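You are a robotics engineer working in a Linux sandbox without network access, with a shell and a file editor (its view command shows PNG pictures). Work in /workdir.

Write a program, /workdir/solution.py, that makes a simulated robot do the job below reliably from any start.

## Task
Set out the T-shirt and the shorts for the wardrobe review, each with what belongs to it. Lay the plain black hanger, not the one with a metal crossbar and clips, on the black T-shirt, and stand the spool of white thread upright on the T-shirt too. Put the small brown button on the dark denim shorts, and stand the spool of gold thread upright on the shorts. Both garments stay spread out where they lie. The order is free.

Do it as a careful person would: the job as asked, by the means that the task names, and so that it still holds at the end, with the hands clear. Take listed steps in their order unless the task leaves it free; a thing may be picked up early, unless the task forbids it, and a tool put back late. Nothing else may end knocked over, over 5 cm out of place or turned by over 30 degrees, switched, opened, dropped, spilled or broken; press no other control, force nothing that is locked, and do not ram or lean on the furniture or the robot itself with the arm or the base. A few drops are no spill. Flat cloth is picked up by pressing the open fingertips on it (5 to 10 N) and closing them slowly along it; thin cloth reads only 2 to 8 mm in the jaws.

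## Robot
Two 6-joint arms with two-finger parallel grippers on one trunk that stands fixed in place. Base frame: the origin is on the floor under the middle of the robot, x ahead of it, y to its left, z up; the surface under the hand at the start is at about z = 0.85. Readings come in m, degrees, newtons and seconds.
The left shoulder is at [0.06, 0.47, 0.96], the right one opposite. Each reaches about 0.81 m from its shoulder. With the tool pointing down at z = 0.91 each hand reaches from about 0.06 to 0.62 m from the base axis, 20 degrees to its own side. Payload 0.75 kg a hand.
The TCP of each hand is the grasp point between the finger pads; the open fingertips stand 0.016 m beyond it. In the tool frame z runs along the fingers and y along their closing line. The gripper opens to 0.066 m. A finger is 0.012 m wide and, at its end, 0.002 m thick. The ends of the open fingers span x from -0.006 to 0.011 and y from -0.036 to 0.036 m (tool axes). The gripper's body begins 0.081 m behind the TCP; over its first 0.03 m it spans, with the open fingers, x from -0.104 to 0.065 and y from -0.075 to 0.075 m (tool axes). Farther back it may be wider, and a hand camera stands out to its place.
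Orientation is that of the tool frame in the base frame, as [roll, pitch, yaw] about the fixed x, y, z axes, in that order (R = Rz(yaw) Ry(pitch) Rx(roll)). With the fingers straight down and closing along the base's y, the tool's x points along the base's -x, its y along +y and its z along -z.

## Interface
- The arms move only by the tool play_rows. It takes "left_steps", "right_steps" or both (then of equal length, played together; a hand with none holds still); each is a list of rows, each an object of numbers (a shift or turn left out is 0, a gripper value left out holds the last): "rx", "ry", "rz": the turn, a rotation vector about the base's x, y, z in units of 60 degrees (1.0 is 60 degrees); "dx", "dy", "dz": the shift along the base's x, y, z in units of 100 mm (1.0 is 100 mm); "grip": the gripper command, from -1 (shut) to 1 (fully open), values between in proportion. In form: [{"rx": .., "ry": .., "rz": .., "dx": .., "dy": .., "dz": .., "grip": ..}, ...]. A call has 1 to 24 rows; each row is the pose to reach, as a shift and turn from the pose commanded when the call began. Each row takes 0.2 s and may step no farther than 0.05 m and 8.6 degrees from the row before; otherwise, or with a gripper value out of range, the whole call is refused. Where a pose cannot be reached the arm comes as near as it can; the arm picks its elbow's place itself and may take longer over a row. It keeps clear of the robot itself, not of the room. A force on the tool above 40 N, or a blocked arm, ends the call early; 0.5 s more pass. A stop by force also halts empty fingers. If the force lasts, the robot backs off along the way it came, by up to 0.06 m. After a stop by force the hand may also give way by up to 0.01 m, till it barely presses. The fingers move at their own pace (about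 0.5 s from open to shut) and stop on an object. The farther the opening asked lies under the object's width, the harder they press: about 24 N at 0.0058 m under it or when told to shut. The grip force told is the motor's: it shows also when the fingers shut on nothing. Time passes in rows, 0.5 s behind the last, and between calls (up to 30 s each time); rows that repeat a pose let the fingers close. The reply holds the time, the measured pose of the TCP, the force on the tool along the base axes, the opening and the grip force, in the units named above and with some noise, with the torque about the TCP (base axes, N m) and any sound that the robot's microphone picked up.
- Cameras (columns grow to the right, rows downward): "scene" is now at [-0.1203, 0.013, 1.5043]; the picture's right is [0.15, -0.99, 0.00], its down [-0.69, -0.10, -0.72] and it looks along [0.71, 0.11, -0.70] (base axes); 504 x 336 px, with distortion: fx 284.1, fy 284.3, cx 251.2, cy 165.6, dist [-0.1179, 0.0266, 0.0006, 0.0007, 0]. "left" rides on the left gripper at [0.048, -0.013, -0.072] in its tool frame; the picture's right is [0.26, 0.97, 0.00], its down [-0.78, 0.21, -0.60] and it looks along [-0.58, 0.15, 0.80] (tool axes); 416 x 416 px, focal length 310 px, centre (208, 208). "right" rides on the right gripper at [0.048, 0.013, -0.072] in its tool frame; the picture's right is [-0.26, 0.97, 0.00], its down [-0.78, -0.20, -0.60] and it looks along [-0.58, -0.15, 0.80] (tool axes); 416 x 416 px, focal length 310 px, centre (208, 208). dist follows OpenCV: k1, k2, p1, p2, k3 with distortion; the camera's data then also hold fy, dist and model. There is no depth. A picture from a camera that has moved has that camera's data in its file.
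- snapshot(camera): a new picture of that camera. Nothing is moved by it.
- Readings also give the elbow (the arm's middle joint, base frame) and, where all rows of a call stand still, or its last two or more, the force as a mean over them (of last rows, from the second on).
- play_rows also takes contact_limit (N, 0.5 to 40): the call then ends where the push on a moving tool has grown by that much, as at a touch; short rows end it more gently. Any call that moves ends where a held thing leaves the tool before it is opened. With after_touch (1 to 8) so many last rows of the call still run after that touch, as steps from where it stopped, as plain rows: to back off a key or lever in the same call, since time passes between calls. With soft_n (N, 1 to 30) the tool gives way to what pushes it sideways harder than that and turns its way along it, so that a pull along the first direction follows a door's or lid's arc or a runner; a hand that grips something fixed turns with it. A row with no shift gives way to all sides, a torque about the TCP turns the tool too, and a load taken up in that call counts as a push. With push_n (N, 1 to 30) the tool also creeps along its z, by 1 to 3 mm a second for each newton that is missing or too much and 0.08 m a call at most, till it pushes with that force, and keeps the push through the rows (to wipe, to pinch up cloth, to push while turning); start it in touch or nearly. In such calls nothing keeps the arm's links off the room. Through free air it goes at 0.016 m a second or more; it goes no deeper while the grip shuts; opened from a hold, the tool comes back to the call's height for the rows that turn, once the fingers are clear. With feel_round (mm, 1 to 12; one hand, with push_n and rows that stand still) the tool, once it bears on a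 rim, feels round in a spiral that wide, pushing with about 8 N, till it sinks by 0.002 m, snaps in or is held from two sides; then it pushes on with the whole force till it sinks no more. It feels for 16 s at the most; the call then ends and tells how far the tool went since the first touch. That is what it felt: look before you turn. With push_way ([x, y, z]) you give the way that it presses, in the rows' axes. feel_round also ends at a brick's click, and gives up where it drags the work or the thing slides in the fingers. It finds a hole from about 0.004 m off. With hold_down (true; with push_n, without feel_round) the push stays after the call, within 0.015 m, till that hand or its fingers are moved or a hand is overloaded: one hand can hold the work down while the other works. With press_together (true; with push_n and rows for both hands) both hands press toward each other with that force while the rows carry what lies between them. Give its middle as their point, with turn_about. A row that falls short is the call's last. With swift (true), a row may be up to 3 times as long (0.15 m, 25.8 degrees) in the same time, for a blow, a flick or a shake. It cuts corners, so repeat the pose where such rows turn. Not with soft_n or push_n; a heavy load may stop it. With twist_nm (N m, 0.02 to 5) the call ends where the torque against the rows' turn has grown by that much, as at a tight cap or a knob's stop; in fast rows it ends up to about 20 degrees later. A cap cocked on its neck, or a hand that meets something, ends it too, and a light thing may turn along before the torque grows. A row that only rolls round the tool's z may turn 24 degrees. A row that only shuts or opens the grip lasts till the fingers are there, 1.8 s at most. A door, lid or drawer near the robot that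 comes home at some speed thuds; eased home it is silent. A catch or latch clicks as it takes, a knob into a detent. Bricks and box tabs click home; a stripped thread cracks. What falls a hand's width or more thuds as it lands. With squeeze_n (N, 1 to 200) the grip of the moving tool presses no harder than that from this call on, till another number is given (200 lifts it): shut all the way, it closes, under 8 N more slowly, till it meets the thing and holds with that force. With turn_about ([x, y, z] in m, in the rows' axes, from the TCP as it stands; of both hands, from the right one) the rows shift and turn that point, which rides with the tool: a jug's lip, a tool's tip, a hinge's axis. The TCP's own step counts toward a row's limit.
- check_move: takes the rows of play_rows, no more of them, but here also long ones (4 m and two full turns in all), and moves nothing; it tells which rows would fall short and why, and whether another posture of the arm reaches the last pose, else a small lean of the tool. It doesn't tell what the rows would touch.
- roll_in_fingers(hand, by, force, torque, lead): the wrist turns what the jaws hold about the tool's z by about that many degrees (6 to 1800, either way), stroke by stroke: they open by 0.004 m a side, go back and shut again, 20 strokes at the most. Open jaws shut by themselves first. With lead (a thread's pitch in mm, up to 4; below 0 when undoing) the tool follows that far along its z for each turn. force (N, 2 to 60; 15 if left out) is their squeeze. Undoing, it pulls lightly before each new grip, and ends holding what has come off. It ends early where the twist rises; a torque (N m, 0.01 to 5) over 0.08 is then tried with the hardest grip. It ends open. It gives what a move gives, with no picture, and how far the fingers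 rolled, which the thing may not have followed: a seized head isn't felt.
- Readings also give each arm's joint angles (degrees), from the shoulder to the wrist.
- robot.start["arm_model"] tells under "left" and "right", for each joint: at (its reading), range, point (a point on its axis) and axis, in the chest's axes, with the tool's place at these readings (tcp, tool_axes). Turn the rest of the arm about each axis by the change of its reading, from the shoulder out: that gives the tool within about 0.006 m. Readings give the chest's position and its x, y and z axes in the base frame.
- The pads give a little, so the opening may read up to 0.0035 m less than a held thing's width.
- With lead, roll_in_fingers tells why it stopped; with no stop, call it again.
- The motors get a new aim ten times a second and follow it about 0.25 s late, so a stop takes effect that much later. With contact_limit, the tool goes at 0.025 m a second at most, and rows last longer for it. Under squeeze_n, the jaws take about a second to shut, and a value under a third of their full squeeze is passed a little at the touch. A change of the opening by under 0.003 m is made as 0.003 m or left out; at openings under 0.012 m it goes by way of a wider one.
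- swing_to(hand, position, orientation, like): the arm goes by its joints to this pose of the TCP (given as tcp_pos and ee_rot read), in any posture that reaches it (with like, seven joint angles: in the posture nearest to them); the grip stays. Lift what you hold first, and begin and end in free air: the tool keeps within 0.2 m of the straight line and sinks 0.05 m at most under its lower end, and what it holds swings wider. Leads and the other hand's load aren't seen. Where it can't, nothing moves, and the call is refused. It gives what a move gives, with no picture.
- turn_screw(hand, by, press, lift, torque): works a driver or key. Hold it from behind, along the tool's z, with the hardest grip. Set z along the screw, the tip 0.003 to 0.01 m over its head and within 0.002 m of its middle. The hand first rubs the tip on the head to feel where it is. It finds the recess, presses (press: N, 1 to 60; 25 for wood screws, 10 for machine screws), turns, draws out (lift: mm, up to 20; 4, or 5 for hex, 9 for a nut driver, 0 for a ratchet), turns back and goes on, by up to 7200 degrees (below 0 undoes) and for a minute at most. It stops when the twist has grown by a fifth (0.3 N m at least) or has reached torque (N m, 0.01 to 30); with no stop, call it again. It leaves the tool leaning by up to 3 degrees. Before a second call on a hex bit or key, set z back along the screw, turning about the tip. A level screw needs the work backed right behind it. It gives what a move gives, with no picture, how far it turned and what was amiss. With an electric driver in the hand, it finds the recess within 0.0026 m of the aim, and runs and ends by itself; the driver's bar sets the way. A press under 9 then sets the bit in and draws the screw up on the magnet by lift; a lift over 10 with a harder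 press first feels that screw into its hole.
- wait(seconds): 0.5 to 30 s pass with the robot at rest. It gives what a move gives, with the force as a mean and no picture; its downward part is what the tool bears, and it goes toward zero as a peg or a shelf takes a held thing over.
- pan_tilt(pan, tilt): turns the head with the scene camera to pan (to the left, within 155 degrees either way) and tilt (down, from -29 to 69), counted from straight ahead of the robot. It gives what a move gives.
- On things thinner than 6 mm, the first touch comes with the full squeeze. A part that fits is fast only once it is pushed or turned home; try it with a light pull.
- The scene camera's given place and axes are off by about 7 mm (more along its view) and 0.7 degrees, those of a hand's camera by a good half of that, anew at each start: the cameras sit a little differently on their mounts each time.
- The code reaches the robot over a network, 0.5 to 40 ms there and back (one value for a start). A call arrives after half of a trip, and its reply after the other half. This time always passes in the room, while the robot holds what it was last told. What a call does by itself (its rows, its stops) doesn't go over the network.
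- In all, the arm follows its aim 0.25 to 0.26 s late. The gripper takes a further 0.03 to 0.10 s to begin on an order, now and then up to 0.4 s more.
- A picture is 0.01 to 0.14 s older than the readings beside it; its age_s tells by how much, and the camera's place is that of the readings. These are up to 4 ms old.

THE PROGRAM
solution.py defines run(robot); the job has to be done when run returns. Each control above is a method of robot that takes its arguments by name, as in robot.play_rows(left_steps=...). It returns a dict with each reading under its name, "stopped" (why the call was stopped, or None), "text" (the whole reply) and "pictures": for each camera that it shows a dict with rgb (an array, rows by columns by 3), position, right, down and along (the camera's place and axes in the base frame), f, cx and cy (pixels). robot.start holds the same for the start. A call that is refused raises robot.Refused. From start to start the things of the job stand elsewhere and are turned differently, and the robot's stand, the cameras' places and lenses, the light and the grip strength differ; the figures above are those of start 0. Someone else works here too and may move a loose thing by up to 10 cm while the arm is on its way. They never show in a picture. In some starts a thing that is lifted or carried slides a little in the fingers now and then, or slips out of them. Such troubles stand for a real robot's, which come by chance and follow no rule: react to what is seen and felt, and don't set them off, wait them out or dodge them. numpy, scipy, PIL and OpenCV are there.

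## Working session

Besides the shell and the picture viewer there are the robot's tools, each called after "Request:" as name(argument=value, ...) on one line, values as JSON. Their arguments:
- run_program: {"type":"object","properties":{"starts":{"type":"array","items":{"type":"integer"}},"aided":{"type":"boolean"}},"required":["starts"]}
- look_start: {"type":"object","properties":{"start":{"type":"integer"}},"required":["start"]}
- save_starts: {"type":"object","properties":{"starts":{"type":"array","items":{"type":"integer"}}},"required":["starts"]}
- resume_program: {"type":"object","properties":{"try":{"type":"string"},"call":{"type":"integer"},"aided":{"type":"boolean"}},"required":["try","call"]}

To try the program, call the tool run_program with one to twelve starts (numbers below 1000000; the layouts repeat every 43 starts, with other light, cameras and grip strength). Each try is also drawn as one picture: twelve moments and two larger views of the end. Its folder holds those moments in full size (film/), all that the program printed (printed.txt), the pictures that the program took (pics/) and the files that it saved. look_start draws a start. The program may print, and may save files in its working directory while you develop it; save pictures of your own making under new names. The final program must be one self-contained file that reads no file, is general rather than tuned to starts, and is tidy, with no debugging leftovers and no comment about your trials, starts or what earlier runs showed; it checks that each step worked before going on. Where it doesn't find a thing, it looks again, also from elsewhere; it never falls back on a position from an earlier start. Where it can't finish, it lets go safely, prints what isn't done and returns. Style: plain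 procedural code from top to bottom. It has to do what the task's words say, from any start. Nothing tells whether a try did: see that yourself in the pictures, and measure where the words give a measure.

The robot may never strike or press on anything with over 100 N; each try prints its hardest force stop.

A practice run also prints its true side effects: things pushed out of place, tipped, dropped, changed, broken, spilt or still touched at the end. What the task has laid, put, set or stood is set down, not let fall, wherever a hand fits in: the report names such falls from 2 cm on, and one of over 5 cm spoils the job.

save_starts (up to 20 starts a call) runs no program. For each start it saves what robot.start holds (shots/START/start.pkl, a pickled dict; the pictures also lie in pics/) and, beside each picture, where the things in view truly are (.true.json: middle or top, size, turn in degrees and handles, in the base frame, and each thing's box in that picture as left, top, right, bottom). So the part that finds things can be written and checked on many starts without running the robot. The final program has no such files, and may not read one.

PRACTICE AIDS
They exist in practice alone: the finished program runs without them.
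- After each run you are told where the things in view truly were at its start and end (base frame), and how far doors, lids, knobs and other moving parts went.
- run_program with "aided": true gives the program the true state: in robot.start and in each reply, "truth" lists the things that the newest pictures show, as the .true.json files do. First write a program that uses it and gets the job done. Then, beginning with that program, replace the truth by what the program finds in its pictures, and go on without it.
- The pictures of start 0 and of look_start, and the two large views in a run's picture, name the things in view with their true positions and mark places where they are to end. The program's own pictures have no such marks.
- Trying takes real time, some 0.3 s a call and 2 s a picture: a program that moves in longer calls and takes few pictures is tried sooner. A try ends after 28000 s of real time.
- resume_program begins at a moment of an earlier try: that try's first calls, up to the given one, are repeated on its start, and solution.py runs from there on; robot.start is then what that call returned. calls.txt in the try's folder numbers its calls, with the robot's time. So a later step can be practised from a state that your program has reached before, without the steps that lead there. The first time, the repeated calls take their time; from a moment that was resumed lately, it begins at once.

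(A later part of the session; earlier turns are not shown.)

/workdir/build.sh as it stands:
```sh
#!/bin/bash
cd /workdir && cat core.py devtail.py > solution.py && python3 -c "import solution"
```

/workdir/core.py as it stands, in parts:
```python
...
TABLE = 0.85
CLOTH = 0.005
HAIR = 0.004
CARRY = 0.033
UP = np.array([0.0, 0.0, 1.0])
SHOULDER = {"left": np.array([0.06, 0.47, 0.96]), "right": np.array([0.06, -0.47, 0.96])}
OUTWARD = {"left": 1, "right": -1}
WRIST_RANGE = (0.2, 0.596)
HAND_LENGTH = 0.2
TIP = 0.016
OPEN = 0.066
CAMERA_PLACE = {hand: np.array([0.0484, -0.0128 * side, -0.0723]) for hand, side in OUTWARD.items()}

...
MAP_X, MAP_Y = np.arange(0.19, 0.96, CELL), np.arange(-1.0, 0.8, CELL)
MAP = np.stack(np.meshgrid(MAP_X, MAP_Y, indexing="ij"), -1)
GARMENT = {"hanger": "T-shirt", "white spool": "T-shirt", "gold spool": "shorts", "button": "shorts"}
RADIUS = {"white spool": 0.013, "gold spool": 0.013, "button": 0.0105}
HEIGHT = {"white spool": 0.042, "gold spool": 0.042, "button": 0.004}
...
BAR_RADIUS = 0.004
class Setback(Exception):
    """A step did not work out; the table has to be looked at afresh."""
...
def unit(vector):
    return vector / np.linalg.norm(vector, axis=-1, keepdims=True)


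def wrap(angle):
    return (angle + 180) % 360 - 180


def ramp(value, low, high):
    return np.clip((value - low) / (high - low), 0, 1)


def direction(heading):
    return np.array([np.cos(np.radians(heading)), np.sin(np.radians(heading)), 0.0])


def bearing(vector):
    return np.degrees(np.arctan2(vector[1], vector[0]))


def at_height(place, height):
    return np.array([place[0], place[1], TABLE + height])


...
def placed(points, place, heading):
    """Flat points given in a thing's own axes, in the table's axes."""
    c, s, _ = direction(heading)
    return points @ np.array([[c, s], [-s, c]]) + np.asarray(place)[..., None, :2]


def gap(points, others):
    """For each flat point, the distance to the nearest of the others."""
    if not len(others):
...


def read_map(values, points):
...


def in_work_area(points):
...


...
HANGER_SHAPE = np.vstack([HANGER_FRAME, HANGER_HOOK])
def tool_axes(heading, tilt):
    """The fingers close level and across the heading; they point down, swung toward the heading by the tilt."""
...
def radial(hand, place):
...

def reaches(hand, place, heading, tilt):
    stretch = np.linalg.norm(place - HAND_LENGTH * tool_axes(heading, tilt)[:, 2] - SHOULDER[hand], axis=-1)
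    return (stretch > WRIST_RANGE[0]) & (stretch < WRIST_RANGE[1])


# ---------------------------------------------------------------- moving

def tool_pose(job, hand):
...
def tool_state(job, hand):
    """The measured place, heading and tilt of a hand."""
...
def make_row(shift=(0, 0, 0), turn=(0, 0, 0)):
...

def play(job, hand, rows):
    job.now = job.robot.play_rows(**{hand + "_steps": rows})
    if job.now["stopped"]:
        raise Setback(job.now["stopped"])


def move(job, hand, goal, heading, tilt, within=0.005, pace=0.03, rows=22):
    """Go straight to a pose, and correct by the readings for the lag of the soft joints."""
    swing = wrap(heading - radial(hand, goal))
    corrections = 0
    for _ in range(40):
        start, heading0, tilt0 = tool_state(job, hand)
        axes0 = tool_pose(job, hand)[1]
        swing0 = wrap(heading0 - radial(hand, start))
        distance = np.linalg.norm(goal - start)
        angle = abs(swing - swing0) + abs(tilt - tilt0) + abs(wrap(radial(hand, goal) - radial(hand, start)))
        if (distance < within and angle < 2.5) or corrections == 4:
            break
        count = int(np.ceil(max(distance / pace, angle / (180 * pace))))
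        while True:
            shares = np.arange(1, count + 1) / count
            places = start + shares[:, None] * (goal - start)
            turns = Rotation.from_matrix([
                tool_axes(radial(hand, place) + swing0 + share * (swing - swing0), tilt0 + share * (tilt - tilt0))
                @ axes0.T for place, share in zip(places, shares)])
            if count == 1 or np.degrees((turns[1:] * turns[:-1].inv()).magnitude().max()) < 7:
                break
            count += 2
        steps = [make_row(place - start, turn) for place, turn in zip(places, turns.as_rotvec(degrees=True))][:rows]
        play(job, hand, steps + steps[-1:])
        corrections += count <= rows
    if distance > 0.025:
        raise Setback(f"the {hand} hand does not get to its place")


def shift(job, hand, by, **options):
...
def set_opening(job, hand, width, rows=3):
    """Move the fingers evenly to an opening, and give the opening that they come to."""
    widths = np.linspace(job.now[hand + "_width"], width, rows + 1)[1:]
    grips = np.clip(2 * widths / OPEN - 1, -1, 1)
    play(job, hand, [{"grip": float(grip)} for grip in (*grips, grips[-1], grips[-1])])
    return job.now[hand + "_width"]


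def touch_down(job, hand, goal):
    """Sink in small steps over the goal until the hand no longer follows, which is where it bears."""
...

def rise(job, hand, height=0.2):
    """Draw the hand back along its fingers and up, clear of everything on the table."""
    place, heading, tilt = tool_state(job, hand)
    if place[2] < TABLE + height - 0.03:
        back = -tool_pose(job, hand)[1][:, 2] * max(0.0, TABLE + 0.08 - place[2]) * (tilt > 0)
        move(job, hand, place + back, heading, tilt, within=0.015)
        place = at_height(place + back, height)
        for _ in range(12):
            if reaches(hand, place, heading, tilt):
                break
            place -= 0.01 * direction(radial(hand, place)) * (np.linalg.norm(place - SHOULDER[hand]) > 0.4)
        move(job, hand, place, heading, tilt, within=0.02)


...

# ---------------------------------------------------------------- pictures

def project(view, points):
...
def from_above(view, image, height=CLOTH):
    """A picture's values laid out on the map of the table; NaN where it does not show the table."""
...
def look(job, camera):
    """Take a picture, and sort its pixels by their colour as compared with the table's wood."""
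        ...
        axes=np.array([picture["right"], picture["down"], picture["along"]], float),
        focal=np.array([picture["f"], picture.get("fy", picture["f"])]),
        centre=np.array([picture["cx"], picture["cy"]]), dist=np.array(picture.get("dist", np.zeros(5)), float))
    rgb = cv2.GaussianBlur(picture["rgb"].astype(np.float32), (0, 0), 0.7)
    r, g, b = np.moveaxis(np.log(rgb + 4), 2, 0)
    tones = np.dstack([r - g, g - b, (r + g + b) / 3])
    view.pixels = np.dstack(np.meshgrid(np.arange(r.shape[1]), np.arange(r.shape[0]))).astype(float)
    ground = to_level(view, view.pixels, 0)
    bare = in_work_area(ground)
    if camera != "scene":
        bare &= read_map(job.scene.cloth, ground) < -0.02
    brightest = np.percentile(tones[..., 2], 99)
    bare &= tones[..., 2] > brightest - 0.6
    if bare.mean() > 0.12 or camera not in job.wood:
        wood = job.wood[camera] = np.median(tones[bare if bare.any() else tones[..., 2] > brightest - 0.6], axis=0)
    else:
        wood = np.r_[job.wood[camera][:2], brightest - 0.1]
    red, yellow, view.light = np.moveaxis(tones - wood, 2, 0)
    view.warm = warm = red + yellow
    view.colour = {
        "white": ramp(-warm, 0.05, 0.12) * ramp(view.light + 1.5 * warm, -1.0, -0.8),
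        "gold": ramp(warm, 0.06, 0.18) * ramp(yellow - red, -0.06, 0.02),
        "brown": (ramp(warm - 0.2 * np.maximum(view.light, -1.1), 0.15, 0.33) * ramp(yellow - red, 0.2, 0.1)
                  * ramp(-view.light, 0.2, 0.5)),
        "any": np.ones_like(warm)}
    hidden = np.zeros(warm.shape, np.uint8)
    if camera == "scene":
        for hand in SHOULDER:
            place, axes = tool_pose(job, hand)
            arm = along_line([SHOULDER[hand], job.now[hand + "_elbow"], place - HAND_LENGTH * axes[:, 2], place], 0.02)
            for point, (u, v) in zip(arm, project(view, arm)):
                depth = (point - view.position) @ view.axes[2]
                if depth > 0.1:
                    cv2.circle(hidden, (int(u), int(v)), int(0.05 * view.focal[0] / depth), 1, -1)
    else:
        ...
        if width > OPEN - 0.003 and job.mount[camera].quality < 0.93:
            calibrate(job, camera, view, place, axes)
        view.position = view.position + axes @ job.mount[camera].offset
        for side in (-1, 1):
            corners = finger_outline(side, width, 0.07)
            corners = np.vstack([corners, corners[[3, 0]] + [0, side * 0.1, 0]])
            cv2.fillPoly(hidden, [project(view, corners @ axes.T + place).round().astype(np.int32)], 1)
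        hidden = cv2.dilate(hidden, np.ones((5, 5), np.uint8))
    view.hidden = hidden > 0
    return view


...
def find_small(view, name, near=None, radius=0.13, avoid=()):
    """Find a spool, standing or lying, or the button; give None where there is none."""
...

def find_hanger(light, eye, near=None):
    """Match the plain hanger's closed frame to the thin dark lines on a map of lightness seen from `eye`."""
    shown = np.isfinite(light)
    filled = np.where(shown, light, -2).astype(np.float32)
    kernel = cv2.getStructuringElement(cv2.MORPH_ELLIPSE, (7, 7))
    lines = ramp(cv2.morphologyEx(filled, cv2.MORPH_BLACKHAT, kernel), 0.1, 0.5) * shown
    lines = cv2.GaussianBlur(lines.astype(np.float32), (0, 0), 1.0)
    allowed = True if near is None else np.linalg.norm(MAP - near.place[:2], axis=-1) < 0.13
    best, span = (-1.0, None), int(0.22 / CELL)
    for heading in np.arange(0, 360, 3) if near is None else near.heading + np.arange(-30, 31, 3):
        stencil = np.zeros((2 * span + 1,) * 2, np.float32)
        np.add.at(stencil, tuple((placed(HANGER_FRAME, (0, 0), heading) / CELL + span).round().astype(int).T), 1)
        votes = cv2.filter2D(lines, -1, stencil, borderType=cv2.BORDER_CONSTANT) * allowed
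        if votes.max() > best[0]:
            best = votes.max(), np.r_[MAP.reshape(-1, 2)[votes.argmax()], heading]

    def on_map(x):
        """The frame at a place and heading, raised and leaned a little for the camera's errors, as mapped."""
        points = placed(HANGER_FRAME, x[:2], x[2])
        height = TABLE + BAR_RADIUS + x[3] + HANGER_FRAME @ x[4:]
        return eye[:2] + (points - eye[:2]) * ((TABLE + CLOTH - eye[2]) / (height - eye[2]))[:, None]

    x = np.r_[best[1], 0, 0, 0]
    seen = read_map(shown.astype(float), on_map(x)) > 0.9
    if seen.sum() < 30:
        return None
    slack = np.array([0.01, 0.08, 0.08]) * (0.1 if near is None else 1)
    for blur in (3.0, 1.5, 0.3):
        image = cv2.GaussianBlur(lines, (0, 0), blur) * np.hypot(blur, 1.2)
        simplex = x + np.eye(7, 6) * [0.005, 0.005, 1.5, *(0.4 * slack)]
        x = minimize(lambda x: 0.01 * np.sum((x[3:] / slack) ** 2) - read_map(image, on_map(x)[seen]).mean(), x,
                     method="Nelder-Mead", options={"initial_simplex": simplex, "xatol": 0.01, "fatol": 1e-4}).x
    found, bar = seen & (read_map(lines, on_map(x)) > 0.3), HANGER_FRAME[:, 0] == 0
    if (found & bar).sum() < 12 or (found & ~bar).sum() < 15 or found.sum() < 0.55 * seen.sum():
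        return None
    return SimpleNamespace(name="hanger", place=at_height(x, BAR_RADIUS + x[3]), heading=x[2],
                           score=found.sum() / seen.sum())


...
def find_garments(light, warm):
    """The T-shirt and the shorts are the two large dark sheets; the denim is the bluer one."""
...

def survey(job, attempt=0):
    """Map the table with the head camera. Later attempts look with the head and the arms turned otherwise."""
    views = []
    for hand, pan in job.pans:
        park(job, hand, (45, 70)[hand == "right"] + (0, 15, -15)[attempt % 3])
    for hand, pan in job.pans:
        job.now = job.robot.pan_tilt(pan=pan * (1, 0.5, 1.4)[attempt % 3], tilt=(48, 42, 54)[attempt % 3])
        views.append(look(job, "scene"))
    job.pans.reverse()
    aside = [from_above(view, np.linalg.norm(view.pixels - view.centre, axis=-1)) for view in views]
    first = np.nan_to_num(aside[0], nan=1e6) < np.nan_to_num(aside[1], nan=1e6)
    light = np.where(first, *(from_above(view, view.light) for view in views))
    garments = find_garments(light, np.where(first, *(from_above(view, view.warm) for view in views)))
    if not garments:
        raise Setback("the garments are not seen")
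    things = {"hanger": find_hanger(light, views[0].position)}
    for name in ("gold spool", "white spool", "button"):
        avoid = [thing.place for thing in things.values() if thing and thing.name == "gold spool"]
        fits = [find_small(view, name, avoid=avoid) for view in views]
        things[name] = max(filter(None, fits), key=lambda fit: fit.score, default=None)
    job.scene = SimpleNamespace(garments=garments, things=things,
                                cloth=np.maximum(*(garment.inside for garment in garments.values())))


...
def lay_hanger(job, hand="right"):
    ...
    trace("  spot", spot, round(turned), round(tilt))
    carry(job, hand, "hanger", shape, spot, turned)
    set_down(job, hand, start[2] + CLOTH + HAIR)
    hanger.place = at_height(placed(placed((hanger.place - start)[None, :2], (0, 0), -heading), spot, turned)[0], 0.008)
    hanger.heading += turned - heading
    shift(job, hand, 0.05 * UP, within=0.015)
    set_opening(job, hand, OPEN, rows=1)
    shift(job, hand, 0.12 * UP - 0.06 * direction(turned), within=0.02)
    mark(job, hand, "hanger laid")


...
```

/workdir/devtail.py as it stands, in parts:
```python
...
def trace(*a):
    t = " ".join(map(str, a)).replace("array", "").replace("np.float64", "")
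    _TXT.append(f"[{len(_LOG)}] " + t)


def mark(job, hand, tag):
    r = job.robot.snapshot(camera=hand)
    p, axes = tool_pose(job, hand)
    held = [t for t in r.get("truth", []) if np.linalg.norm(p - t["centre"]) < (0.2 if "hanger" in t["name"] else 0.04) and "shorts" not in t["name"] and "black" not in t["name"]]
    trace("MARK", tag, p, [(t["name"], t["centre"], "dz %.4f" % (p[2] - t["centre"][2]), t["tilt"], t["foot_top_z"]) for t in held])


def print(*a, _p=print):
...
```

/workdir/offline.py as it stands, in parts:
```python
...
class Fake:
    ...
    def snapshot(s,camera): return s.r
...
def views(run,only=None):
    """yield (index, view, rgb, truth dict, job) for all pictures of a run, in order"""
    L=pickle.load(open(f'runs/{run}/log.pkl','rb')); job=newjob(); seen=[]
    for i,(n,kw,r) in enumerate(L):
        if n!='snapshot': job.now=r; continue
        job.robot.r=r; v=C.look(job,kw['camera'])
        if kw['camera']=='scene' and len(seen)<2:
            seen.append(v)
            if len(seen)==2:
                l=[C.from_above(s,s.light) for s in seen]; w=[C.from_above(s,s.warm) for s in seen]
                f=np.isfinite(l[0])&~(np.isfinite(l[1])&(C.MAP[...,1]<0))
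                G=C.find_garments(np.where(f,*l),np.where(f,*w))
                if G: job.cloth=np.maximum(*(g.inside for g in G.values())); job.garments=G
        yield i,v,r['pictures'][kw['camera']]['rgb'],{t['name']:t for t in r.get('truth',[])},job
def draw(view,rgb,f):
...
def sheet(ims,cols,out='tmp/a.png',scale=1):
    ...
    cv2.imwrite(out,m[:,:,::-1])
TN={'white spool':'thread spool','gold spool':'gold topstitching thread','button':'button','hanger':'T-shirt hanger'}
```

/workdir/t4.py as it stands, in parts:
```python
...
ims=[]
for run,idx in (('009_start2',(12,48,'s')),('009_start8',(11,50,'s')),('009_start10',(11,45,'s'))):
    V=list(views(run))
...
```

View /workdir/tmp/a.png

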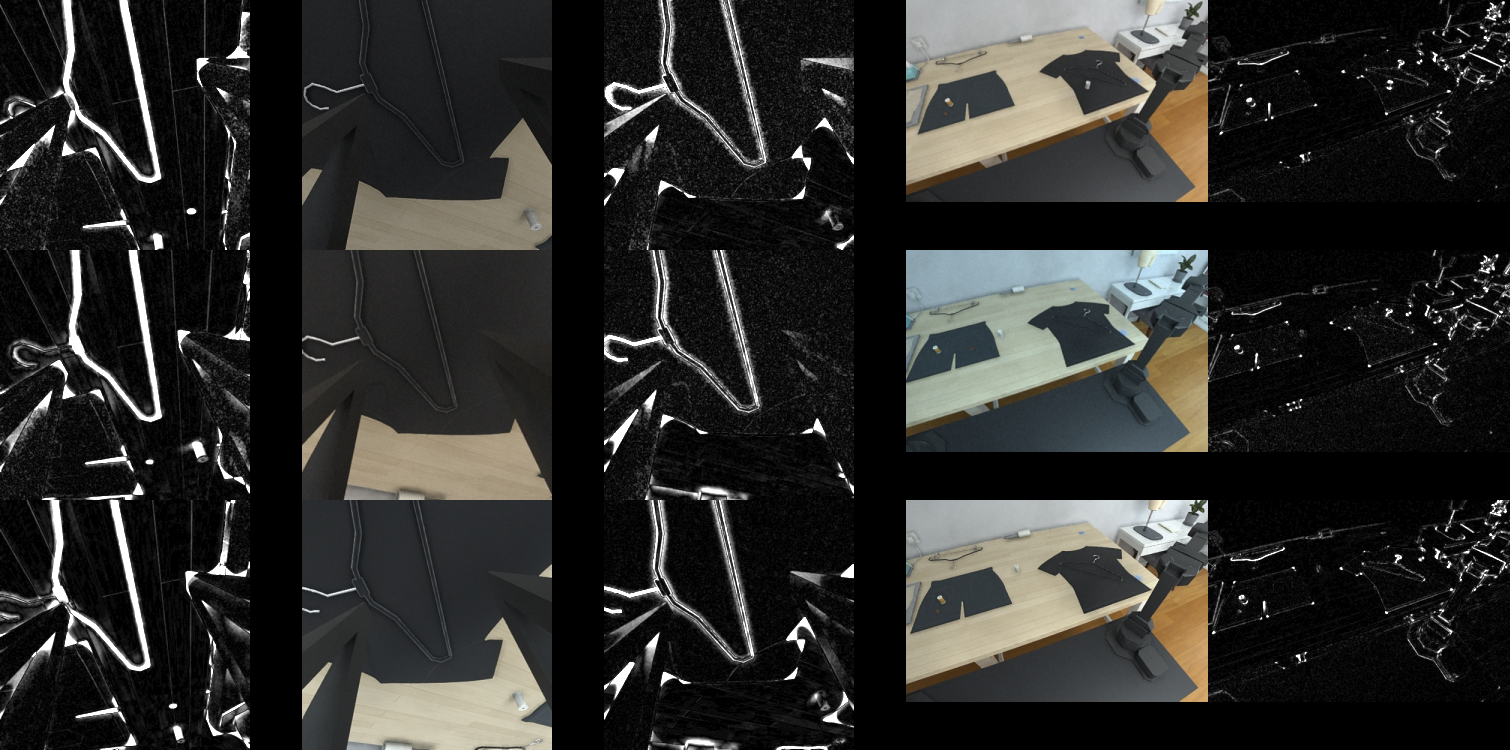

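```bash
cd /workdir && cp core.py tmp/core_v1.py && python3 - <<'E'
s=open('core.py').read()
def rep(a,b,n=1):
    global s
    assert s.count(a)>=1,a
    s=s.replace(a,b) if n==0 else s.replace(a,b,n)
def between(a,b,new):
    global s
    i=s.index(a); j=s.index(b,i) if b else len(s)
    s=s[:i]+new+s[j:]
rep("HAIR = 0.004\nCARRY = 0.033","HAIR = 0.003\nCARRY = 0.028")
rep("WRIST_RANGE = (0.2, 0.596)","ARM_LENGTH = 0.6057\nEASY_REACH, FULL_REACH = 0.575, 0.598")
rep('''RADIUS = {''','''NEAR_HAND = {"T-shirt": "right", "shorts": "left"}
RADIUS = {''')
between("def reaches(","# ---------------------------------------------------------------- moving",'''def distance_from(hand, place):
    return np.linalg.norm(place[..., :2] - SHOULDER[hand][:2], axis=-1)


def reaches(hand, place, heading, tilt, limit=EASY_REACH):
    stretch = np.linalg.norm(place - HAND_LENGTH * tool_axes(heading, tilt)[:, 2] - SHOULDER[hand], axis=-1)
    return (stretch > 0.18) & (stretch < limit)


def within_reach(hand, place, heading, tilt):
    """The place, drawn toward the shoulder as far as the arm needs it."""
    while distance_from(hand, place) > 0.3 and not reaches(hand, place, heading, tilt):
        place = place - 0.005 * direction(radial(hand, place))
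    return place


''')
between("def play(","def move(",'''def play(job, hand, rows):
    """Play rows. The joints' friction alone can trip the force limit, so only a second such stop in a row counts."""
    again = job.now.get("stopped")
    job.now = job.robot.play_rows(**{hand + "_steps": rows})
    job.parked.discard(hand)
    if job.now["stopped"] and (again or "force" not in job.now["stopped"]):
        raise Setback(job.now["stopped"])
    return not job.now["stopped"]


''')
rep('''    play(job, hand, [{"grip": float(grip)} for grip in (*grips, grips[-1], grips[-1])])
''','''    while not play(job, hand, [{"grip": float(grip)} for grip in (*grips, grips[-1], grips[-1])]):
        pass
''')
between("def rise(","# ---------------------------------------------------------------- pictures",'''def ease_down(job, hand, height):
    """Sink to a height in ever smaller steps, so as not to overshoot it."""
    spare = tool_pose(job, hand)[0][2] - height + 0.03
    while (left := tool_pose(job, hand)[0][2] - height) > 0.001 and spare > 0:
        step = np.clip(0.4 * left, 0.0015, 0.012)
        play(job, hand, [make_row([0, 0, -step * share]) for share in (0.5, 1)])
        spare -= step
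    if left > 0.008:
        raise Setback("something is in the way under the hand")


def withdraw(job, hand):
    """Draw a low hand back along its fingers and up, clear of everything on the table, and open it wide."""
    place, heading, tilt = tool_state(job, hand)
    if place[2] < TABLE + 0.075:
        move(job, hand, place + 0.06 * unit(UP - tool_pose(job, hand)[1][:, 2]), heading, tilt, within=0.015, pace=0.015)
    if job.now[hand + "_width"] < OPEN - 0.003:
        set_opening(job, hand, OPEN, rows=1)


def travel(job, hand, goal, heading, tilt, within=0.008):
    """Go to a pose over the table, rising first if the way there is long."""
    withdraw(job, hand)
    place, heading0, tilt0 = tool_state(job, hand)
    if place[2] < TABLE + 0.11 and np.linalg.norm((goal - place)[:2]) > 0.12:
        move(job, hand, within_reach(hand, at_height(place, 0.15), heading0, tilt0), heading0, tilt0, within=0.025)
    move(job, hand, within_reach(hand, goal, heading, tilt), heading, tilt, within=within)


def park(job, hand, aside=0):
    """Swing an arm outward, out of the other arm's way and of the head camera's view of the table."""
    if aside or hand not in job.parked:
        heading = OUTWARD[hand] * (PARK_HEADING[hand] + aside)
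        travel(job, hand, at_height(SHOULDER[hand] + 0.3 * direction(heading), 0.24), heading, 0, within=0.03)
        job.parked.add(hand)


''')
rep('''HAND_LENGTH = 0.2
''','''HAND_LENGTH = 0.2
PARK_HEADING = {"left": 45, "right": 70}
OTHER = {"left": "right", "right": "left"}
''')
rep("job.scene.cloth","job.cloth",0)
rep('''    bare = in_work_area(ground)
''','''    view.over_table = in_work_area(ground)
    bare = view.over_table.copy()
''')
rep('''    hidden = np.zeros(warm.shape, np.uint8)
''','''    grey = np.clip(50 * view.light + 190, 0, 255).astype(np.uint8)
    relief = cv2.absdiff(grey, cv2.medianBlur(grey, 9 if camera == "scene" else 61)) / 50
    view.lines = cv2.GaussianBlur(np.sqrt(ramp(relief, 0.08, 0.8)), (0, 0), 0.3 if camera == "scene" else 2)
    hidden = np.zeros(warm.shape, np.uint8)
''')
rep('''    view.over_table = in_work_area(ground)
    bare = view.over_table.copy()
''','''    bare = in_work_area(ground)
''')
rep("view.hidden = hidden > 0","view.hidden = (hidden > 0) | ~in_work_area(ground)")
between("def find_hanger(",'''    allowed = True if near''','''def find_hanger(lines, eye, near=None):
    """Match the plain hanger's closed frame to a map of the thin lines that are seen from `eye`."""
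    shown = np.isfinite(lines)
    lines = cv2.GaussianBlur(np.nan_to_num(lines), (0, 0), 1.0)
''')
rep("slack = np.array([0.01, 0.08, 0.08]) * (0.1 if near is None else 1)","slack = np.array([0.003, 0.08, 0.08]) * (1 if eye[2] < TABLE + 0.5 else 0.1)")
rep("(read_map(lines, on_map(x)) > 0.3)","(read_map(lines, on_map(x)) > 0.22)")
rep("heading=x[2],\n                           score","heading=x[2], upright=True,\n                           score")
between("def survey(",None,'''def survey(job, variant=0):
    """Map the garments with the head camera and give the things that it finds. Variants look from other poses."""
    aside, tilt, pans = ((0, 48, (20, -22)), (15, 42, (-11, 10)), (-15, 54, (28, -31)))[variant % 3]
    for hand in SHOULDER:
        park(job, hand, aside)
    views = []
    for pan in pans:
        job.now = job.robot.pan_tilt(pan=pan, tilt=tilt)
        views.append(look(job, "scene"))
    off_centre = [from_above(view, np.linalg.norm(view.pixels - view.centre, axis=-1)) for view in views]
    first = np.nan_to_num(off_centre[0], nan=1e6) < np.nan_to_num(off_centre[1], nan=1e6)
    light, warm, lines = (np.where(first, *(from_above(view, getattr(view, layer)) for view in views))
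                          for layer in ("light", "warm", "lines"))
    garments = find_garments(light, warm)
    if garments:
        job.garments, job.cloth = garments, np.maximum(*(garment.inside for garment in garments.values()))
    things = {"hanger": find_hanger(lines, views[0].position)}
    for name in ("gold spool", "white spool", "button"):
        avoid = [things["gold spool"].place] if things.get("gold spool") else []
        fits = [find_small(view, name, avoid=avoid) for view in views]
        things[name] = max(filter(None, fits), key=lambda fit: fit.score, default=None)
    trace("survey", {k: v and (v.place.round(3), round(v.score, 2), bool(v.upright)) for k, v in things.items()})
    return {name: thing for name, thing in things.items() if thing}


# ---------------------------------------------------------------- planning

def outline(thing):
    """Flat points that cover a thing where it lies."""
    if thing.name == "hanger":
        return placed(HANGER_SHAPE, thing.place, thing.heading)
    return thing.place[None, :2]


def obstacles(job, name, tall=False):
    """Flat points that cover the other things, or only those of them that a carried thing would not pass over."""
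    others = [thing for thing in job.things.values() if thing.name != name and (not tall or "spool" in thing.name)]
    return np.vstack([np.empty((0, 2))] + [outline(thing) for thing in others])


def hand_outline(tilt):
    """Flat points under the low parts of a hand, x along its heading."""
    behind = np.linspace(0, 0.14 * np.sign(tilt) * ramp(abs(tilt), 15, 45), 5)
    return np.array([(-back, side * (0.03 + 0.25 * abs(back))) for back in behind for side in (-1, 0, 1)])


def lowest_tilt(hand, place, heading, most=62):
    """The least tilt at which a hand reaches a place, with a bent elbow if that can be had; None if it is too far."""
    options = [(tilt, EASY_REACH) for tilt in sorted(range(-20, most - 5, 2), key=abs)]
    options += [(most - 6, 0.58), (most - 4, 0.585), (most - 2, 0.59), (most, FULL_REACH)]
    return next((tilt for tilt, limit in options if reaches(hand, place, heading, tilt, limit)), None)


def choose_hand(thing):
    """The hand beside the thing's garment, unless the other one has to bring the thing nearer first."""
    hand = NEAR_HAND[GARMENT[thing.name]]
    limit = 0.735 if "spool" in thing.name and thing.upright else 0.66
    far, other = distance_from(hand, thing.place), distance_from(OTHER[hand], thing.place)
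    return OTHER[hand] if far > limit and other < far - 0.015 else hand


def grip_point(thing, heading, tilt):
    """Where the TCP goes: above the middle of a spool, and with the fingertips at the table for the button."""
    if thing.name == "button":
        return thing.place + (tip_drop(tilt) - HEIGHT["button"] / 2) * UP
    if thing.upright:
        return thing.place + (0.009 + 0.004 * ramp(tilt, 44, 56)) * UP
    return thing.place + (tip_drop(tilt) - 0.008) * UP + 0.006 * direction(heading) * (tilt < -25)


def tip_drop(tilt):
    """How far the lowest corner of the fingertips lies under the TCP."""
    return TIP * np.cos(np.radians(tilt)) + 0.005 * abs(np.sin(np.radians(tilt)))


def choose_grip(job, hand, thing, view):
    """The heading and tilt at which the hand reaches a small thing with its fingers clear of cloth and other things."""
    toward = radial(hand, thing.place)
    swings = np.arange(-80, 81, 20) if thing.upright else wrap(bearing(thing.axis) - toward + np.arange(0, 360, 90))
    options = []
    for swing in swings[abs(swings) < 95]:
        heading = toward + swing
        tilt = lowest_tilt(hand, thing.place + 0.012 * UP, heading, 62 if "spool" in thing.name and thing.upright else 46)
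        if tilt is None:
            continue
        crowding = ramp(-gap(placed(hand_outline(tilt), thing.place, heading), obstacles(job, thing.name)), -0.03, 0)
        cost = abs(swing) / 100 + abs(tilt) / 10 + 3 * crowding.max()
        if thing.name == "button":
            tips = np.array([(x, y) for x in (-0.008, 0.008) for y in (-0.026, -0.018, 0.018, 0.026)])
            cost += 6 * share_on_cloth(view, placed(tips, thing.place, heading), thing.place[2])
        elif not thing.upright:
            cost += 2 * (grip_width(thing, heading) > 0.03)
        options.append((cost, heading, tilt))
    if not options:
        raise Setback(f"the {thing.name} is out of reach")
    return min(options)[1:]


def grip_width(thing, heading):
    """A spool that lies across the hand's heading is taken by its ends."""
    by_ends = not thing.upright and abs(thing.axis @ direction(heading)) < 0.7
    return HEIGHT[thing.name] if by_ends else 2 * RADIUS[thing.name]


def share_on_cloth(view, points, level):
    pixels = project(view, np.c_[points, np.full(len(points), level)])
    return np.mean(map_coordinates(view.light, pixels.T[::-1], order=1) < -0.7)


def choose_spot(job, hand, name, merit, heading, tilt):
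    """The place with the most merit among those that the hand reaches as it is and that other things leave free."""
    spots = MAP[::3, ::3].reshape(-1, 2)
    spots = spots[reaches(hand, np.c_[spots, np.full(len(spots), TABLE + CARRY + 0.025)], heading, tilt)]
    spots = spots[np.argsort(-read_map(merit, spots))[:800]]
    room = gap(placed(hand_outline(tilt), spots, heading), obstacles(job, name)[::-1][::2]).min(-1)
    return spots[(read_map(merit, spots) + 2 * np.minimum(room, 0.06)).argmax()]


def on_garment(job, name):
    """The merit of each place for a small thing: well inside its garment, and better near the middle."""
    garment = job.garments[GARMENT[name]]
    return np.minimum(garment.inside, 0.09) - 0.15 * np.linalg.norm(MAP - garment.middle, axis=-1)


def on_wood(job, near):
    """The merit of each place for setting a thing down meanwhile: on bare wood, off the table's edge, near a place."""
    bare = np.minimum(np.minimum(-job.cloth, MAP[..., 0] - MAP_X[0] - 0.04), 0.07)
    return bare - 0.3 * np.linalg.norm(MAP - near[:2], axis=-1)


def choose_hanger_pose(job, hand, shape, heading, tilt):
    """The hand's place and heading at which the hanger lies wholly on the T-shirt, about its middle."""
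    shirt = job.garments["T-shirt"]
    shape, others = shape[::3], obstacles(job, "hanger")
    ticks = np.arange(-0.08, 0.081, 0.01)
    shifts = np.stack(np.meshgrid(ticks, ticks), -1).reshape(-1, 2)
    options = []
    for turned in radial(hand, shirt.middle) + np.arange(-90, 91, 5):
        spots = shirt.middle + shifts - placed(shape, (0, 0), turned).mean(0)
        points = placed(shape, spots, turned)
        score = (np.minimum(read_map(shirt.inside, points).min(-1), 0.055) - 0.3 * np.linalg.norm(shifts, axis=-1)
                 + np.minimum(gap(points, others).min(-1), 0.06) - abs(wrap(turned - heading)) / 20000
                 + reaches(hand, np.c_[spots, np.full(len(spots), TABLE + TIP + CARRY)], turned, tilt))
        options.append((score.max(), turned, spots[score.argmax()]))
    _, turned, spot = max(options, key=lambda option: option[0])
    return spot, turned


def plan_way(job, hand, name, shape, goal, heading):
    """Poses (x, y, heading) from here to the goal by way of one corner, which keep the shape off the spools."""
    start, heading0, tilt = tool_state(job, hand)
    ends = np.array([[*start[:2], heading0], [*goal[:2], heading0 + wrap(heading - heading0)]])
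    others, ticks = obstacles(job, name, tall=True), np.arange(-0.18, 0.181, 0.03)
    options = []
    for dx, dy, share in product(ticks, ticks, (0, -0.25, 0.25, -0.5, 0.5)):
        corner = ends.mean(0) + [dx, dy, share * (ends[1, 2] - ends[0, 2])]
        poses = np.vstack([np.linspace(ends[0], corner, 10), np.linspace(corner, ends[1], 10)])
        swept = np.array([placed(shape[::3], pose, pose[2]) for pose in poses])
        room = np.minimum(gap(swept, others), swept[..., 0] - MAP_X[0] + 0.06).min(-1)
        length = np.linalg.norm(np.diff(poses, axis=0) * [1, 1, 0.002], axis=-1).sum()
        cost = length + 3 * np.sum(ramp(-room, -0.07, 0) ** 2) + 0.01 * np.hypot(dx, dy)
        cost += 10 * (not reaches(hand, at_height(corner, start[2] - TABLE), corner[2], tilt, FULL_REACH))
        options.append((cost, corner))
    corners = [ends[0], min(options, key=lambda option: option[0])[1], ends[1]]
    return np.vstack([np.linspace(a, b, 2 + int(np.linalg.norm((b - a) * [1, 1, 0.003]) / 0.09))[1:]
                      for a, b in zip(corners, corners[1:])])


def hanger_grip(hand, hanger):
    """The point of the bottom bar, near its middle, and the heading and tilt at which the hand grips it."""
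    heading = min((hanger.heading + 90, hanger.heading - 90), key=lambda h: abs(wrap(h - radial(hand, hanger.place))))
    options = []
    for aside in np.arange(0, 0.151, 0.01):
        place = hanger.place - aside * direction(heading)
        tilt = lowest_tilt(hand, place + (TIP + CARRY) * UP, heading, 46)
        if tilt is not None:
            options.append((abs(tilt) + 2e4 * aside ** 2, place + (tip_drop(tilt) - BAR_RADIUS) * UP, tilt))
    if not options:
        raise Setback("the hanger is out of reach")
    _, place, tilt = min(options, key=lambda option: option[0])
    return place, heading, tilt


# ---------------------------------------------------------------- looking with the hands

def aim(job, hand, place, heading, tilt, distance):
    """Bring a place into the hand camera's view, at a distance along the fingers."""
    park(job, OTHER[hand])
    travel(job, hand, place - tool_axes(heading, tilt) @ [-0.19 * distance, 0, distance], heading, tilt)


def measure(job, hand, name, near, radius=0.13):
    """Find a thing near an earlier sighting in a new picture of a hand's camera; the result holds that view."""
    view = look(job, hand)
    if name == "hanger":
        found = find_hanger(from_above(view, view.lines), view.position, near if radius <= 0.13 else None)
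    else:
        avoid = [other.place for other in job.things.values() if "spool" in other.name and other.name != name]
        found = find_small(view, name, near.place, radius, avoid)
    trace("  seen", name, found and (found.place.round(4), round(found.heading, 1) if name == "hanger" else found.axis.round(2), round(found.score, 2)),
          round(job.mount[hand].quality, 2))
    if found:
        found.view = view
    return found


def sightings(job, name):
    """Where a thing may be: as last known, as the head camera sees it, as the hand cameras see it from on high."""
    if name in job.things:
        yield job.things[name]
    for variant in (1, 2):
        yield survey(job, variant).get(name)
    for y, x in product(np.arange(0.55, -0.8, -0.26), (0.33, 0.62)):
        hand, near = "left" if y > 0 else "right", SimpleNamespace(place=at_height((x, y), 0))
        aim(job, hand, near.place, radial(hand, near.place), 15, 0.24)
        yield measure(job, hand, name, near, radius=0.22)


def inspect(job, name):
    """Measure a thing from near by with the camera of the hand that will take it; None if it is found nowhere."""
    for guess in filter(None, sightings(job, name)):
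        hand = choose_hand(guess)
        if name == "hanger":
            place, heading, tilt = hanger_grip(hand, guess)
            aim(job, hand, place - 0.09 * direction(heading), heading, min(tilt, 10), 0.17)
        else:
            heading = radial(hand, guess.place)
            tilt = lowest_tilt(hand, guess.place, heading)
            aim(job, hand, guess.place, heading, 40 if tilt is None else min(tilt, 40), 0.13)
        found = measure(job, hand, name, guess)
        if found:
            job.things[name] = found
            return found
    return None


def in_place(job, thing):
    """Whether a thing lies or stands as it should, with all of it on its garment."""
    inside = read_map(job.garments[GARMENT[thing.name]].inside, outline(thing)).min()
    if thing.name == "button" and inside > -0.02 and hasattr(thing, "view") and inside < 0.05:
        ring = np.array([0.026 * direction(heading)[:2] for heading in range(0, 360, 20)])
        return share_on_cloth(thing.view, ring + thing.place[:2], thing.place[2]) == 1
    return thing.upright and inside > (0.015 if thing.name == "hanger" else 0.05)


# ---------------------------------------------------------------- handling

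def reach_table(job, hand, goal, opening):
    """Bring the narrowed fingertips down to the table, but stay just over cloth so as not to pinch it."""
    set_opening(job, hand, opening)
    touch_down(job, hand, goal)
    if read_map(job.cloth, goal[None])[0] > 0:
        level = tool_pose(job, hand)[0][2]
        shift(job, hand, 0.012 * UP, pace=0.01)
        ease_down(job, hand, level + 0.003)


def close_on(job, hand, thing, width):
    """Shut the fingers, and check by the opening that they hold something of this width."""
    opening = set_opening(job, hand, 0, rows=6)
    mark(job, hand, f"closed {thing.name} {opening}")
    if not width - 0.0055 < opening < width + 0.004:
        set_opening(job, hand, opening + 0.016, rows=6)
        raise Setback(f"the {thing.name} is not in the fingers")
    place, heading, _ = tool_state(job, hand)
    level = place[2] - CLOTH * (read_map(job.cloth, place[None])[0] > 0)
    job.load = SimpleNamespace(hand=hand, thing=thing, opening=opening, place=place, heading=heading, level=level)


def carry(job, shape, goal, heading):
    """Lift the load just clear of the table, and take it over the goal."""
    load = job.load
    start, heading0, tilt = tool_state(job, load.hand)
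    height = load.level + CARRY - TABLE
    move(job, load.hand, at_height(start, height), heading0, tilt, within=0.006, pace=0.015)
    for pose in plan_way(job, load.hand, load.thing.name, shape, goal, heading):
        move(job, load.hand, at_height(pose, height), pose[2], tilt, within=0.012, pace=0.02)
        trace("    leg", tool_pose(job, load.hand)[0], job.now[load.hand + "_width"], job.now[load.hand + "_joint angles"])
        if not holding(job):
            raise Setback(f"the {load.thing.name} has slipped out")
    mark(job, load.hand, "carried")


def holding(job):
    return job.load and job.now[job.load.hand + "_width"] > job.load.opening - 0.0035


def release(job):
    """Open the fingers a little, and note where that leaves the load."""
    load, job.load = job.load, None
    place, heading, _ = tool_state(job, load.hand)
    turn = heading - load.heading
    load.thing.place = np.r_[placed((load.thing.place - load.place)[None, :2], place, turn)[0], load.thing.place[2]]
    if load.thing.name == "hanger":
        load.thing.heading += turn
    if job.now[load.hand + "_width"] > load.opening - 0.0035:
        mark(job, load.hand, "release")
        set_opening(job, load.hand, load.opening + 0.016, rows=6)


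def set_down(job):
    """Lower the load to the cloth's level and let go. It is never pressed on, as that would ruck the cloth up."""
    place = tool_pose(job, job.load.hand)[0]
    ease_down(job, job.load.hand, job.load.level + HAIR + CLOTH * (read_map(job.cloth, place[None])[0] > -0.03))
    release(job)


def pick_small(job, hand, thing, heading, tilt):
    """Close in on a spool or the button, measuring it again on the way, and grip it."""
    name = thing.name
    aim(job, hand, thing.place, heading, tilt, 0.05)
    closer = measure(job, hand, name, thing)
    if not closer or np.linalg.norm(closer.place - thing.place) > 0.03 or closer.upright != thing.upright:
        job.things[name] = closer or thing
        raise Setback(f"the {name} has moved")
    thing = job.things[name] = closer
    hover = 0.01 * UP * (name == "button")
    move(job, hand, grip_point(thing, heading, tilt) + hover, heading, tilt, within=0.003, pace=0.015)
    if tilt <= 30 and (last := measure(job, hand, name, thing)):
        job.things[name] = last
        if np.linalg.norm(last.place - thing.place) > 0.014:
            raise Setback(f"the {name} has moved")
        thing = last
        move(job, hand, grip_point(thing, heading, tilt) + hover, heading, tilt, within=0.003, pace=0.015)
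    if name == "button":
        reach_table(job, hand, grip_point(thing, heading, tilt), 0.036)
    close_on(job, hand, thing, grip_width(thing, heading))


def move_small(job, thing):
    """Take a standing spool or the button to its garment, or to where the hand beside that garment reaches it."""
    hand, near_hand = thing.view.camera, NEAR_HAND[GARMENT[thing.name]]
    heading, tilt = choose_grip(job, hand, thing, thing.view)
    pick_small(job, hand, thing, heading, tilt)
    merit = on_garment(job, thing.name) if hand == near_hand else on_wood(job, np.array([0.4, 0.0]))
    carry(job, hand_outline(tilt), choose_spot(job, hand, thing.name, merit, heading, tilt), heading)
    set_down(job)


def move_hanger(job, hanger):
    """Take the hanger by the middle of its bottom bar and lay it on the T-shirt."""
    hand = hanger.view.camera
    place, heading, tilt = hanger_grip(hand, hanger)
    aim(job, hand, place, heading, tilt, 0.05)
    closer = measure(job, hand, "hanger", hanger)
    if not closer:
        raise Setback("the hanger has moved")
    across, along = placed((closer.place - hanger.place)[None, :2], (0, 0), -closer.heading)[0]
    if abs(across) > 0.025 or abs(along) > 0.05 or abs(wrap(closer.heading - hanger.heading)) > 6:
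        job.things["hanger"] = closer
        raise Setback("the hanger has moved")
    hanger.place, hanger.heading = hanger.place + across * direction(closer.heading), closer.heading
    place, heading, tilt = hanger_grip(hand, hanger)
    move(job, hand, place + 0.012 * UP, heading, tilt, within=0.003, pace=0.015)
    reach_table(job, hand, place, 0.036)
    close_on(job, hand, hanger, 2 * BAR_RADIUS)
    shape = placed(outline(hanger) - job.load.place[:2], (0, 0), -job.load.heading)
    carry(job, shape, *choose_hanger_pose(job, hand, shape, heading, tilt))
    set_down(job)


def stand_up(job, thing):
    raise Setback("lying")


def recover(job):
    """After a setback, set down what is still held and draw the hands clear."""
    steps = [set_down] if holding(job) else []
    steps += [lambda job: job.load and release(job)] + [lambda job, hand=hand: withdraw(job, hand) for hand in SHOULDER]
    for step in steps:
        try:
            step(job)
        except (Setback, job.robot.Refused) as reason:
            print("While getting clear:", reason)


def set_out(job, name):
    """Look at a thing and take the next step with it until it is seen in place. Tell whether it was so at once."""
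    for attempt in range(7):
        try:
            thing = inspect(job, name)
            if not thing or in_place(job, thing):
                return thing and attempt == 0
            (move_hanger if name == "hanger" else move_small if thing.upright else stand_up)(job, thing)
        except (Setback, job.robot.Refused) as reason:
            print(f"Setback with the {name}: {reason}")
            recover(job)
    return False


def run(robot):
    job = SimpleNamespace(robot=robot, now=robot.start, wood={}, garments={}, things={}, load=None, parked=set(),
                          mount={hand: SimpleNamespace(lit=0, offset=np.zeros(3), quality=0) for hand in SHOULDER})
    undone = list(GARMENT)
    for attempt in range(3):
        try:
            seen = survey(job, 0 if job.garments else attempt)
            if job.garments:
                job.things = {**seen, **job.things}
                undone = [name for name in GARMENT
                          if not (name in seen and in_place(job, seen[name]) and in_place(job, job.things[name]))]
                undone = [name for name in undone if not set_out(job, name)]
            for hand in SHOULDER:
                park(job, hand)
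        except (Setback, robot.Refused) as reason:
            print("Setback:", reason)
            recover(job)
        if not undone:
            print("Done.")
            return
    print("Not done:", ", ".join(undone))
''')
open('core.py','w').write(s)
d=open('devtail.py').read()
d=d.replace('''    r = job.robot.snapshot(camera=hand)
''','''    if "truth" not in job.robot.start:
        return trace("MARK", tag, tool_pose(job, hand)[0])
    r = job.robot.snapshot(camera=hand)
''').replace('''(t["name"], t["centre"], "dz %.4f" % (p[2] - t["centre"][2]), t["tilt"], t["foot_top_z"])''','''(((t["centre"] - p) * 1000).round(1), t["tilt"], t["foot_top_z"])''')
open('devtail.py','w').write(d)
E
./build.sh && cat > t5.py <<'E'
from offline import *
import sys
for run in ('009_start1','009_start2','009_start8','009_start10'):
    tr={int(l[1:l.index(']')])-1:l for l in open(f'runs/{run}/trace.txt') if 'seen' in l or 'hanger laid' in l}
    prev=None; sc=[]
    for i,v,rgb,T,job in views(run):
        if v.camera=='scene':
            f=C.find_hanger(C.from_above(v,v.lines),v.position); print(run,i,'scene',f and (f.place.round(3),round(f.heading),round(f.score,2)))
        if i not in tr: continue
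        n=next(n for n in TN if n in tr[i])
        if n=='hanger':
            t=T[TN[n]]; hd=t['yaw']+90; near=NS(place=np.array(t['centre'])-.108*C.direction(hd),heading=hd)
            f=C.find_hanger(C.from_above(v,v.lines),v.position,near); g=C.find_hanger(C.from_above(v,v.lines),v.position)
            print('  ',i,n,*[f and (((f.place-near.place)*1000).round(),round(C.wrap(f.heading-hd),1),round(f.score,2)) for f in (f,g)])
        elif n=='white spool':
            t=np.array(T[TN[n]]['centre']); f=C.find_small(v,n,t)
            print('  ',i,n,f and (((f.place-t)*1000).round(1),f.axis.round(2),round(f.score,2)))
E
python3 t5.py | sed 's/np.float64//g; s/array//g; s/[()]//g'
```

```text
009_start1 5 scene [0.336, 0.003, 0.854], -1, 0.99
009_start1 7 scene [0.353, 0.008, 0.854], -1, 1.0
   11 hanger [  1., -10.,  -1.], 2.1, 1.0 [  1., -10.,  -1.], 2.1, 1.0
   13 hanger [ 6., -7., -1.], 2.3, 0.99 [ 6., -7., -1.], 2.3, 0.99
   35 white spool [ 0.6, -4.2, -7.3], [-0.02,  0.03,  1.  ], 0.95
   37 white spool [-6.7, -7. ,  1.2], [0.01, 0.04, 1.  ], 0.83
   42 white spool [-7.1, -6.6,  5. ], [-0.11, -0.07,  0.99], 0.79
009_start1 99 scene [ 0.31 , -0.006,  0.854], -1, 1.0
009_start1 101 scene [ 0.294, -0.011,  0.854], -1, 0.99
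009_start2 6 scene [ 0.36 , -0.115,  0.854], 0, 1.0
009_start2 8 scene [ 0.356, -0.114,  0.854], 0, 1.0
   12 hanger [ 2., 17., -0.], -1.8, 1.0 [ 2., 17., -0.], -1.8, 1.0
   14 hanger [ 1., 20., -0.], -2.6, 1.0 [ 1., 20., -0.], -2.6, 1.0
   48 hanger [23., 15., -4.], -1.2, 0.95 [23., 15., -4.], -1.2, 0.95
   52 white spool [ 4.2, -2.1,  6.7], [-0.01, -0.05,  1.  ], 0.95
   54 white spool [ 3.6, -4.2,  5.8], [-0.  , -0.06,  1.  ], 0.95
   57 white spool [ 2.3, -2.8,  5.4], [ 0.  , -0.06,  1.  ], 0.95
   83 white spool [ 4. , -7.4,  5.6], [-0.03, -0.04,  1.  ], 0.96
009_start2 158 scene None
009_start2 160 scene None
009_start8 5 scene [ 0.38 , -0.013,  0.854], -1, 1.0
009_start8 7 scene [ 0.381, -0.022,  0.854], -1, 1.0
   11 hanger [ 9., -2., -1.], -3.5, 1.0 [ 9., -2., -1.], -3.5, 1.0
   13 hanger [  5., -16.,   0.], -2.9, 1.0 [  5., -16.,   0.], -2.9, 1.0
   50 hanger [ 3., -1., -5.], -4.1, 0.97 [ 2., -1., -4.], -4.1, 0.96
   54 white spool [5.4, 5.5, 3.8], [0.06, 0.09, 0.99], 0.92
   56 white spool [9.1, 6.2, 2.1], [0.04, 0.11, 0.99], 0.82
   59 white spool [7.1, 7.5, 3.9], [0.06, 0.09, 0.99], 0.81
009_start8 151 scene None
009_start8 153 scene None
009_start10 5 scene [ 0.367, -0.105,  0.854], 0, 1.0
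009_start10 7 scene [ 0.367, -0.113,  0.854], 0, 1.0
   11 hanger [19.,  1., -1.], -3.0, 1.0 [19.,  1., -1.], -3.0, 1.0
   13 hanger [ 9., -2.,  0.], -1.7, 0.99 [ 9., -2.,  0.], -1.7, 0.99
   45 hanger [  3., -16.,  -4.], -3.5, 1.0 None
   49 white spool [1.5, 6.7, 5.6], [-0.04,  0.01,  1.  ], 0.95
   51 white spool [-8.7, 15. ,  7.5], [-0.02, -0.01,  1.  ], 0.96
009_start10 139 scene None
009_start10 141 scene None
```

```bash
cd /workdir && cat > t6.py <<'E'
from offline import *
ims=[]
for run,idx in (('009_start1',(37,42)),('009_start8',(56,59)),('009_start10',(51,)),('009_start2',(57,))):
    for i,v,rgb,T,job in views(run):
        if i in idx:
            t=np.array(T['thread spool']['centre']); f=C.find_small(v,'white spool',t)
            print(run,i,((f.place-t)*1000).round(1),f.axis.round(2),round(f.score,2),job.now[v.camera+'_joint angles'],job.now[v.camera+'_tcp_pos'])
            a=draw(v,rgb,f); b=np.dstack([v.colour['white']*255,v.hidden*90,np.clip(-v.warm*600,0,255)]).astype(np.uint8)
            ims+= [a[:300,50:350],b[:300,50:350]]
        if i>idx[-1]: break
sheet(ims,4)
E
python3 t6.py
```

```text
009_start1 37 [-6.7 -7.   1.2] [0.01 0.04 1.  ] 0.83 [34.4, 46.5, 0.0, 61.1, 0.3, 29.5, -0.6] [0.6216, -0.0855, 0.8868]
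009_start1 42 [-7.1 -6.6  5. ] [-0.11 -0.07  0.99] 0.79 [34.5, 64.1, 0.0, 30.8, -0.2, 41.8, 0.2] [0.6631, -0.0553, 0.8662]
009_start8 56 [9.1 6.2 2.1] [0.04 0.11 0.99] 0.82 [35.0, 44.6, 0.0, 58.3, 0.1, 38.9, -0.1] [0.6079, 0.0858, 0.9085]
009_start8 59 [7.1 7.5 3.9] [0.06 0.09 0.99] 0.81 [34.8, 60.0, 0.0, 33.7, 0.0, 48.3, -0.3] [0.6445, 0.0633, 0.8815]
009_start10 51 [-8.7 15.   7.5] [-0.02 -0.01  1.  ] 0.96 [29.4, 50.0, 0.0, 63.3, -0.8, 4.1, 0.8] [0.6881, -0.1167, 0.8968]
009_start2 57 [ 2.3 -2.8  5.4] [ 0.   -0.06  1.  ] 0.95 [27.9, 60.0, 0.0, 37.8, 0.4, 34.1, -0.6] [0.7099, -0.1255, 0.8842]
```

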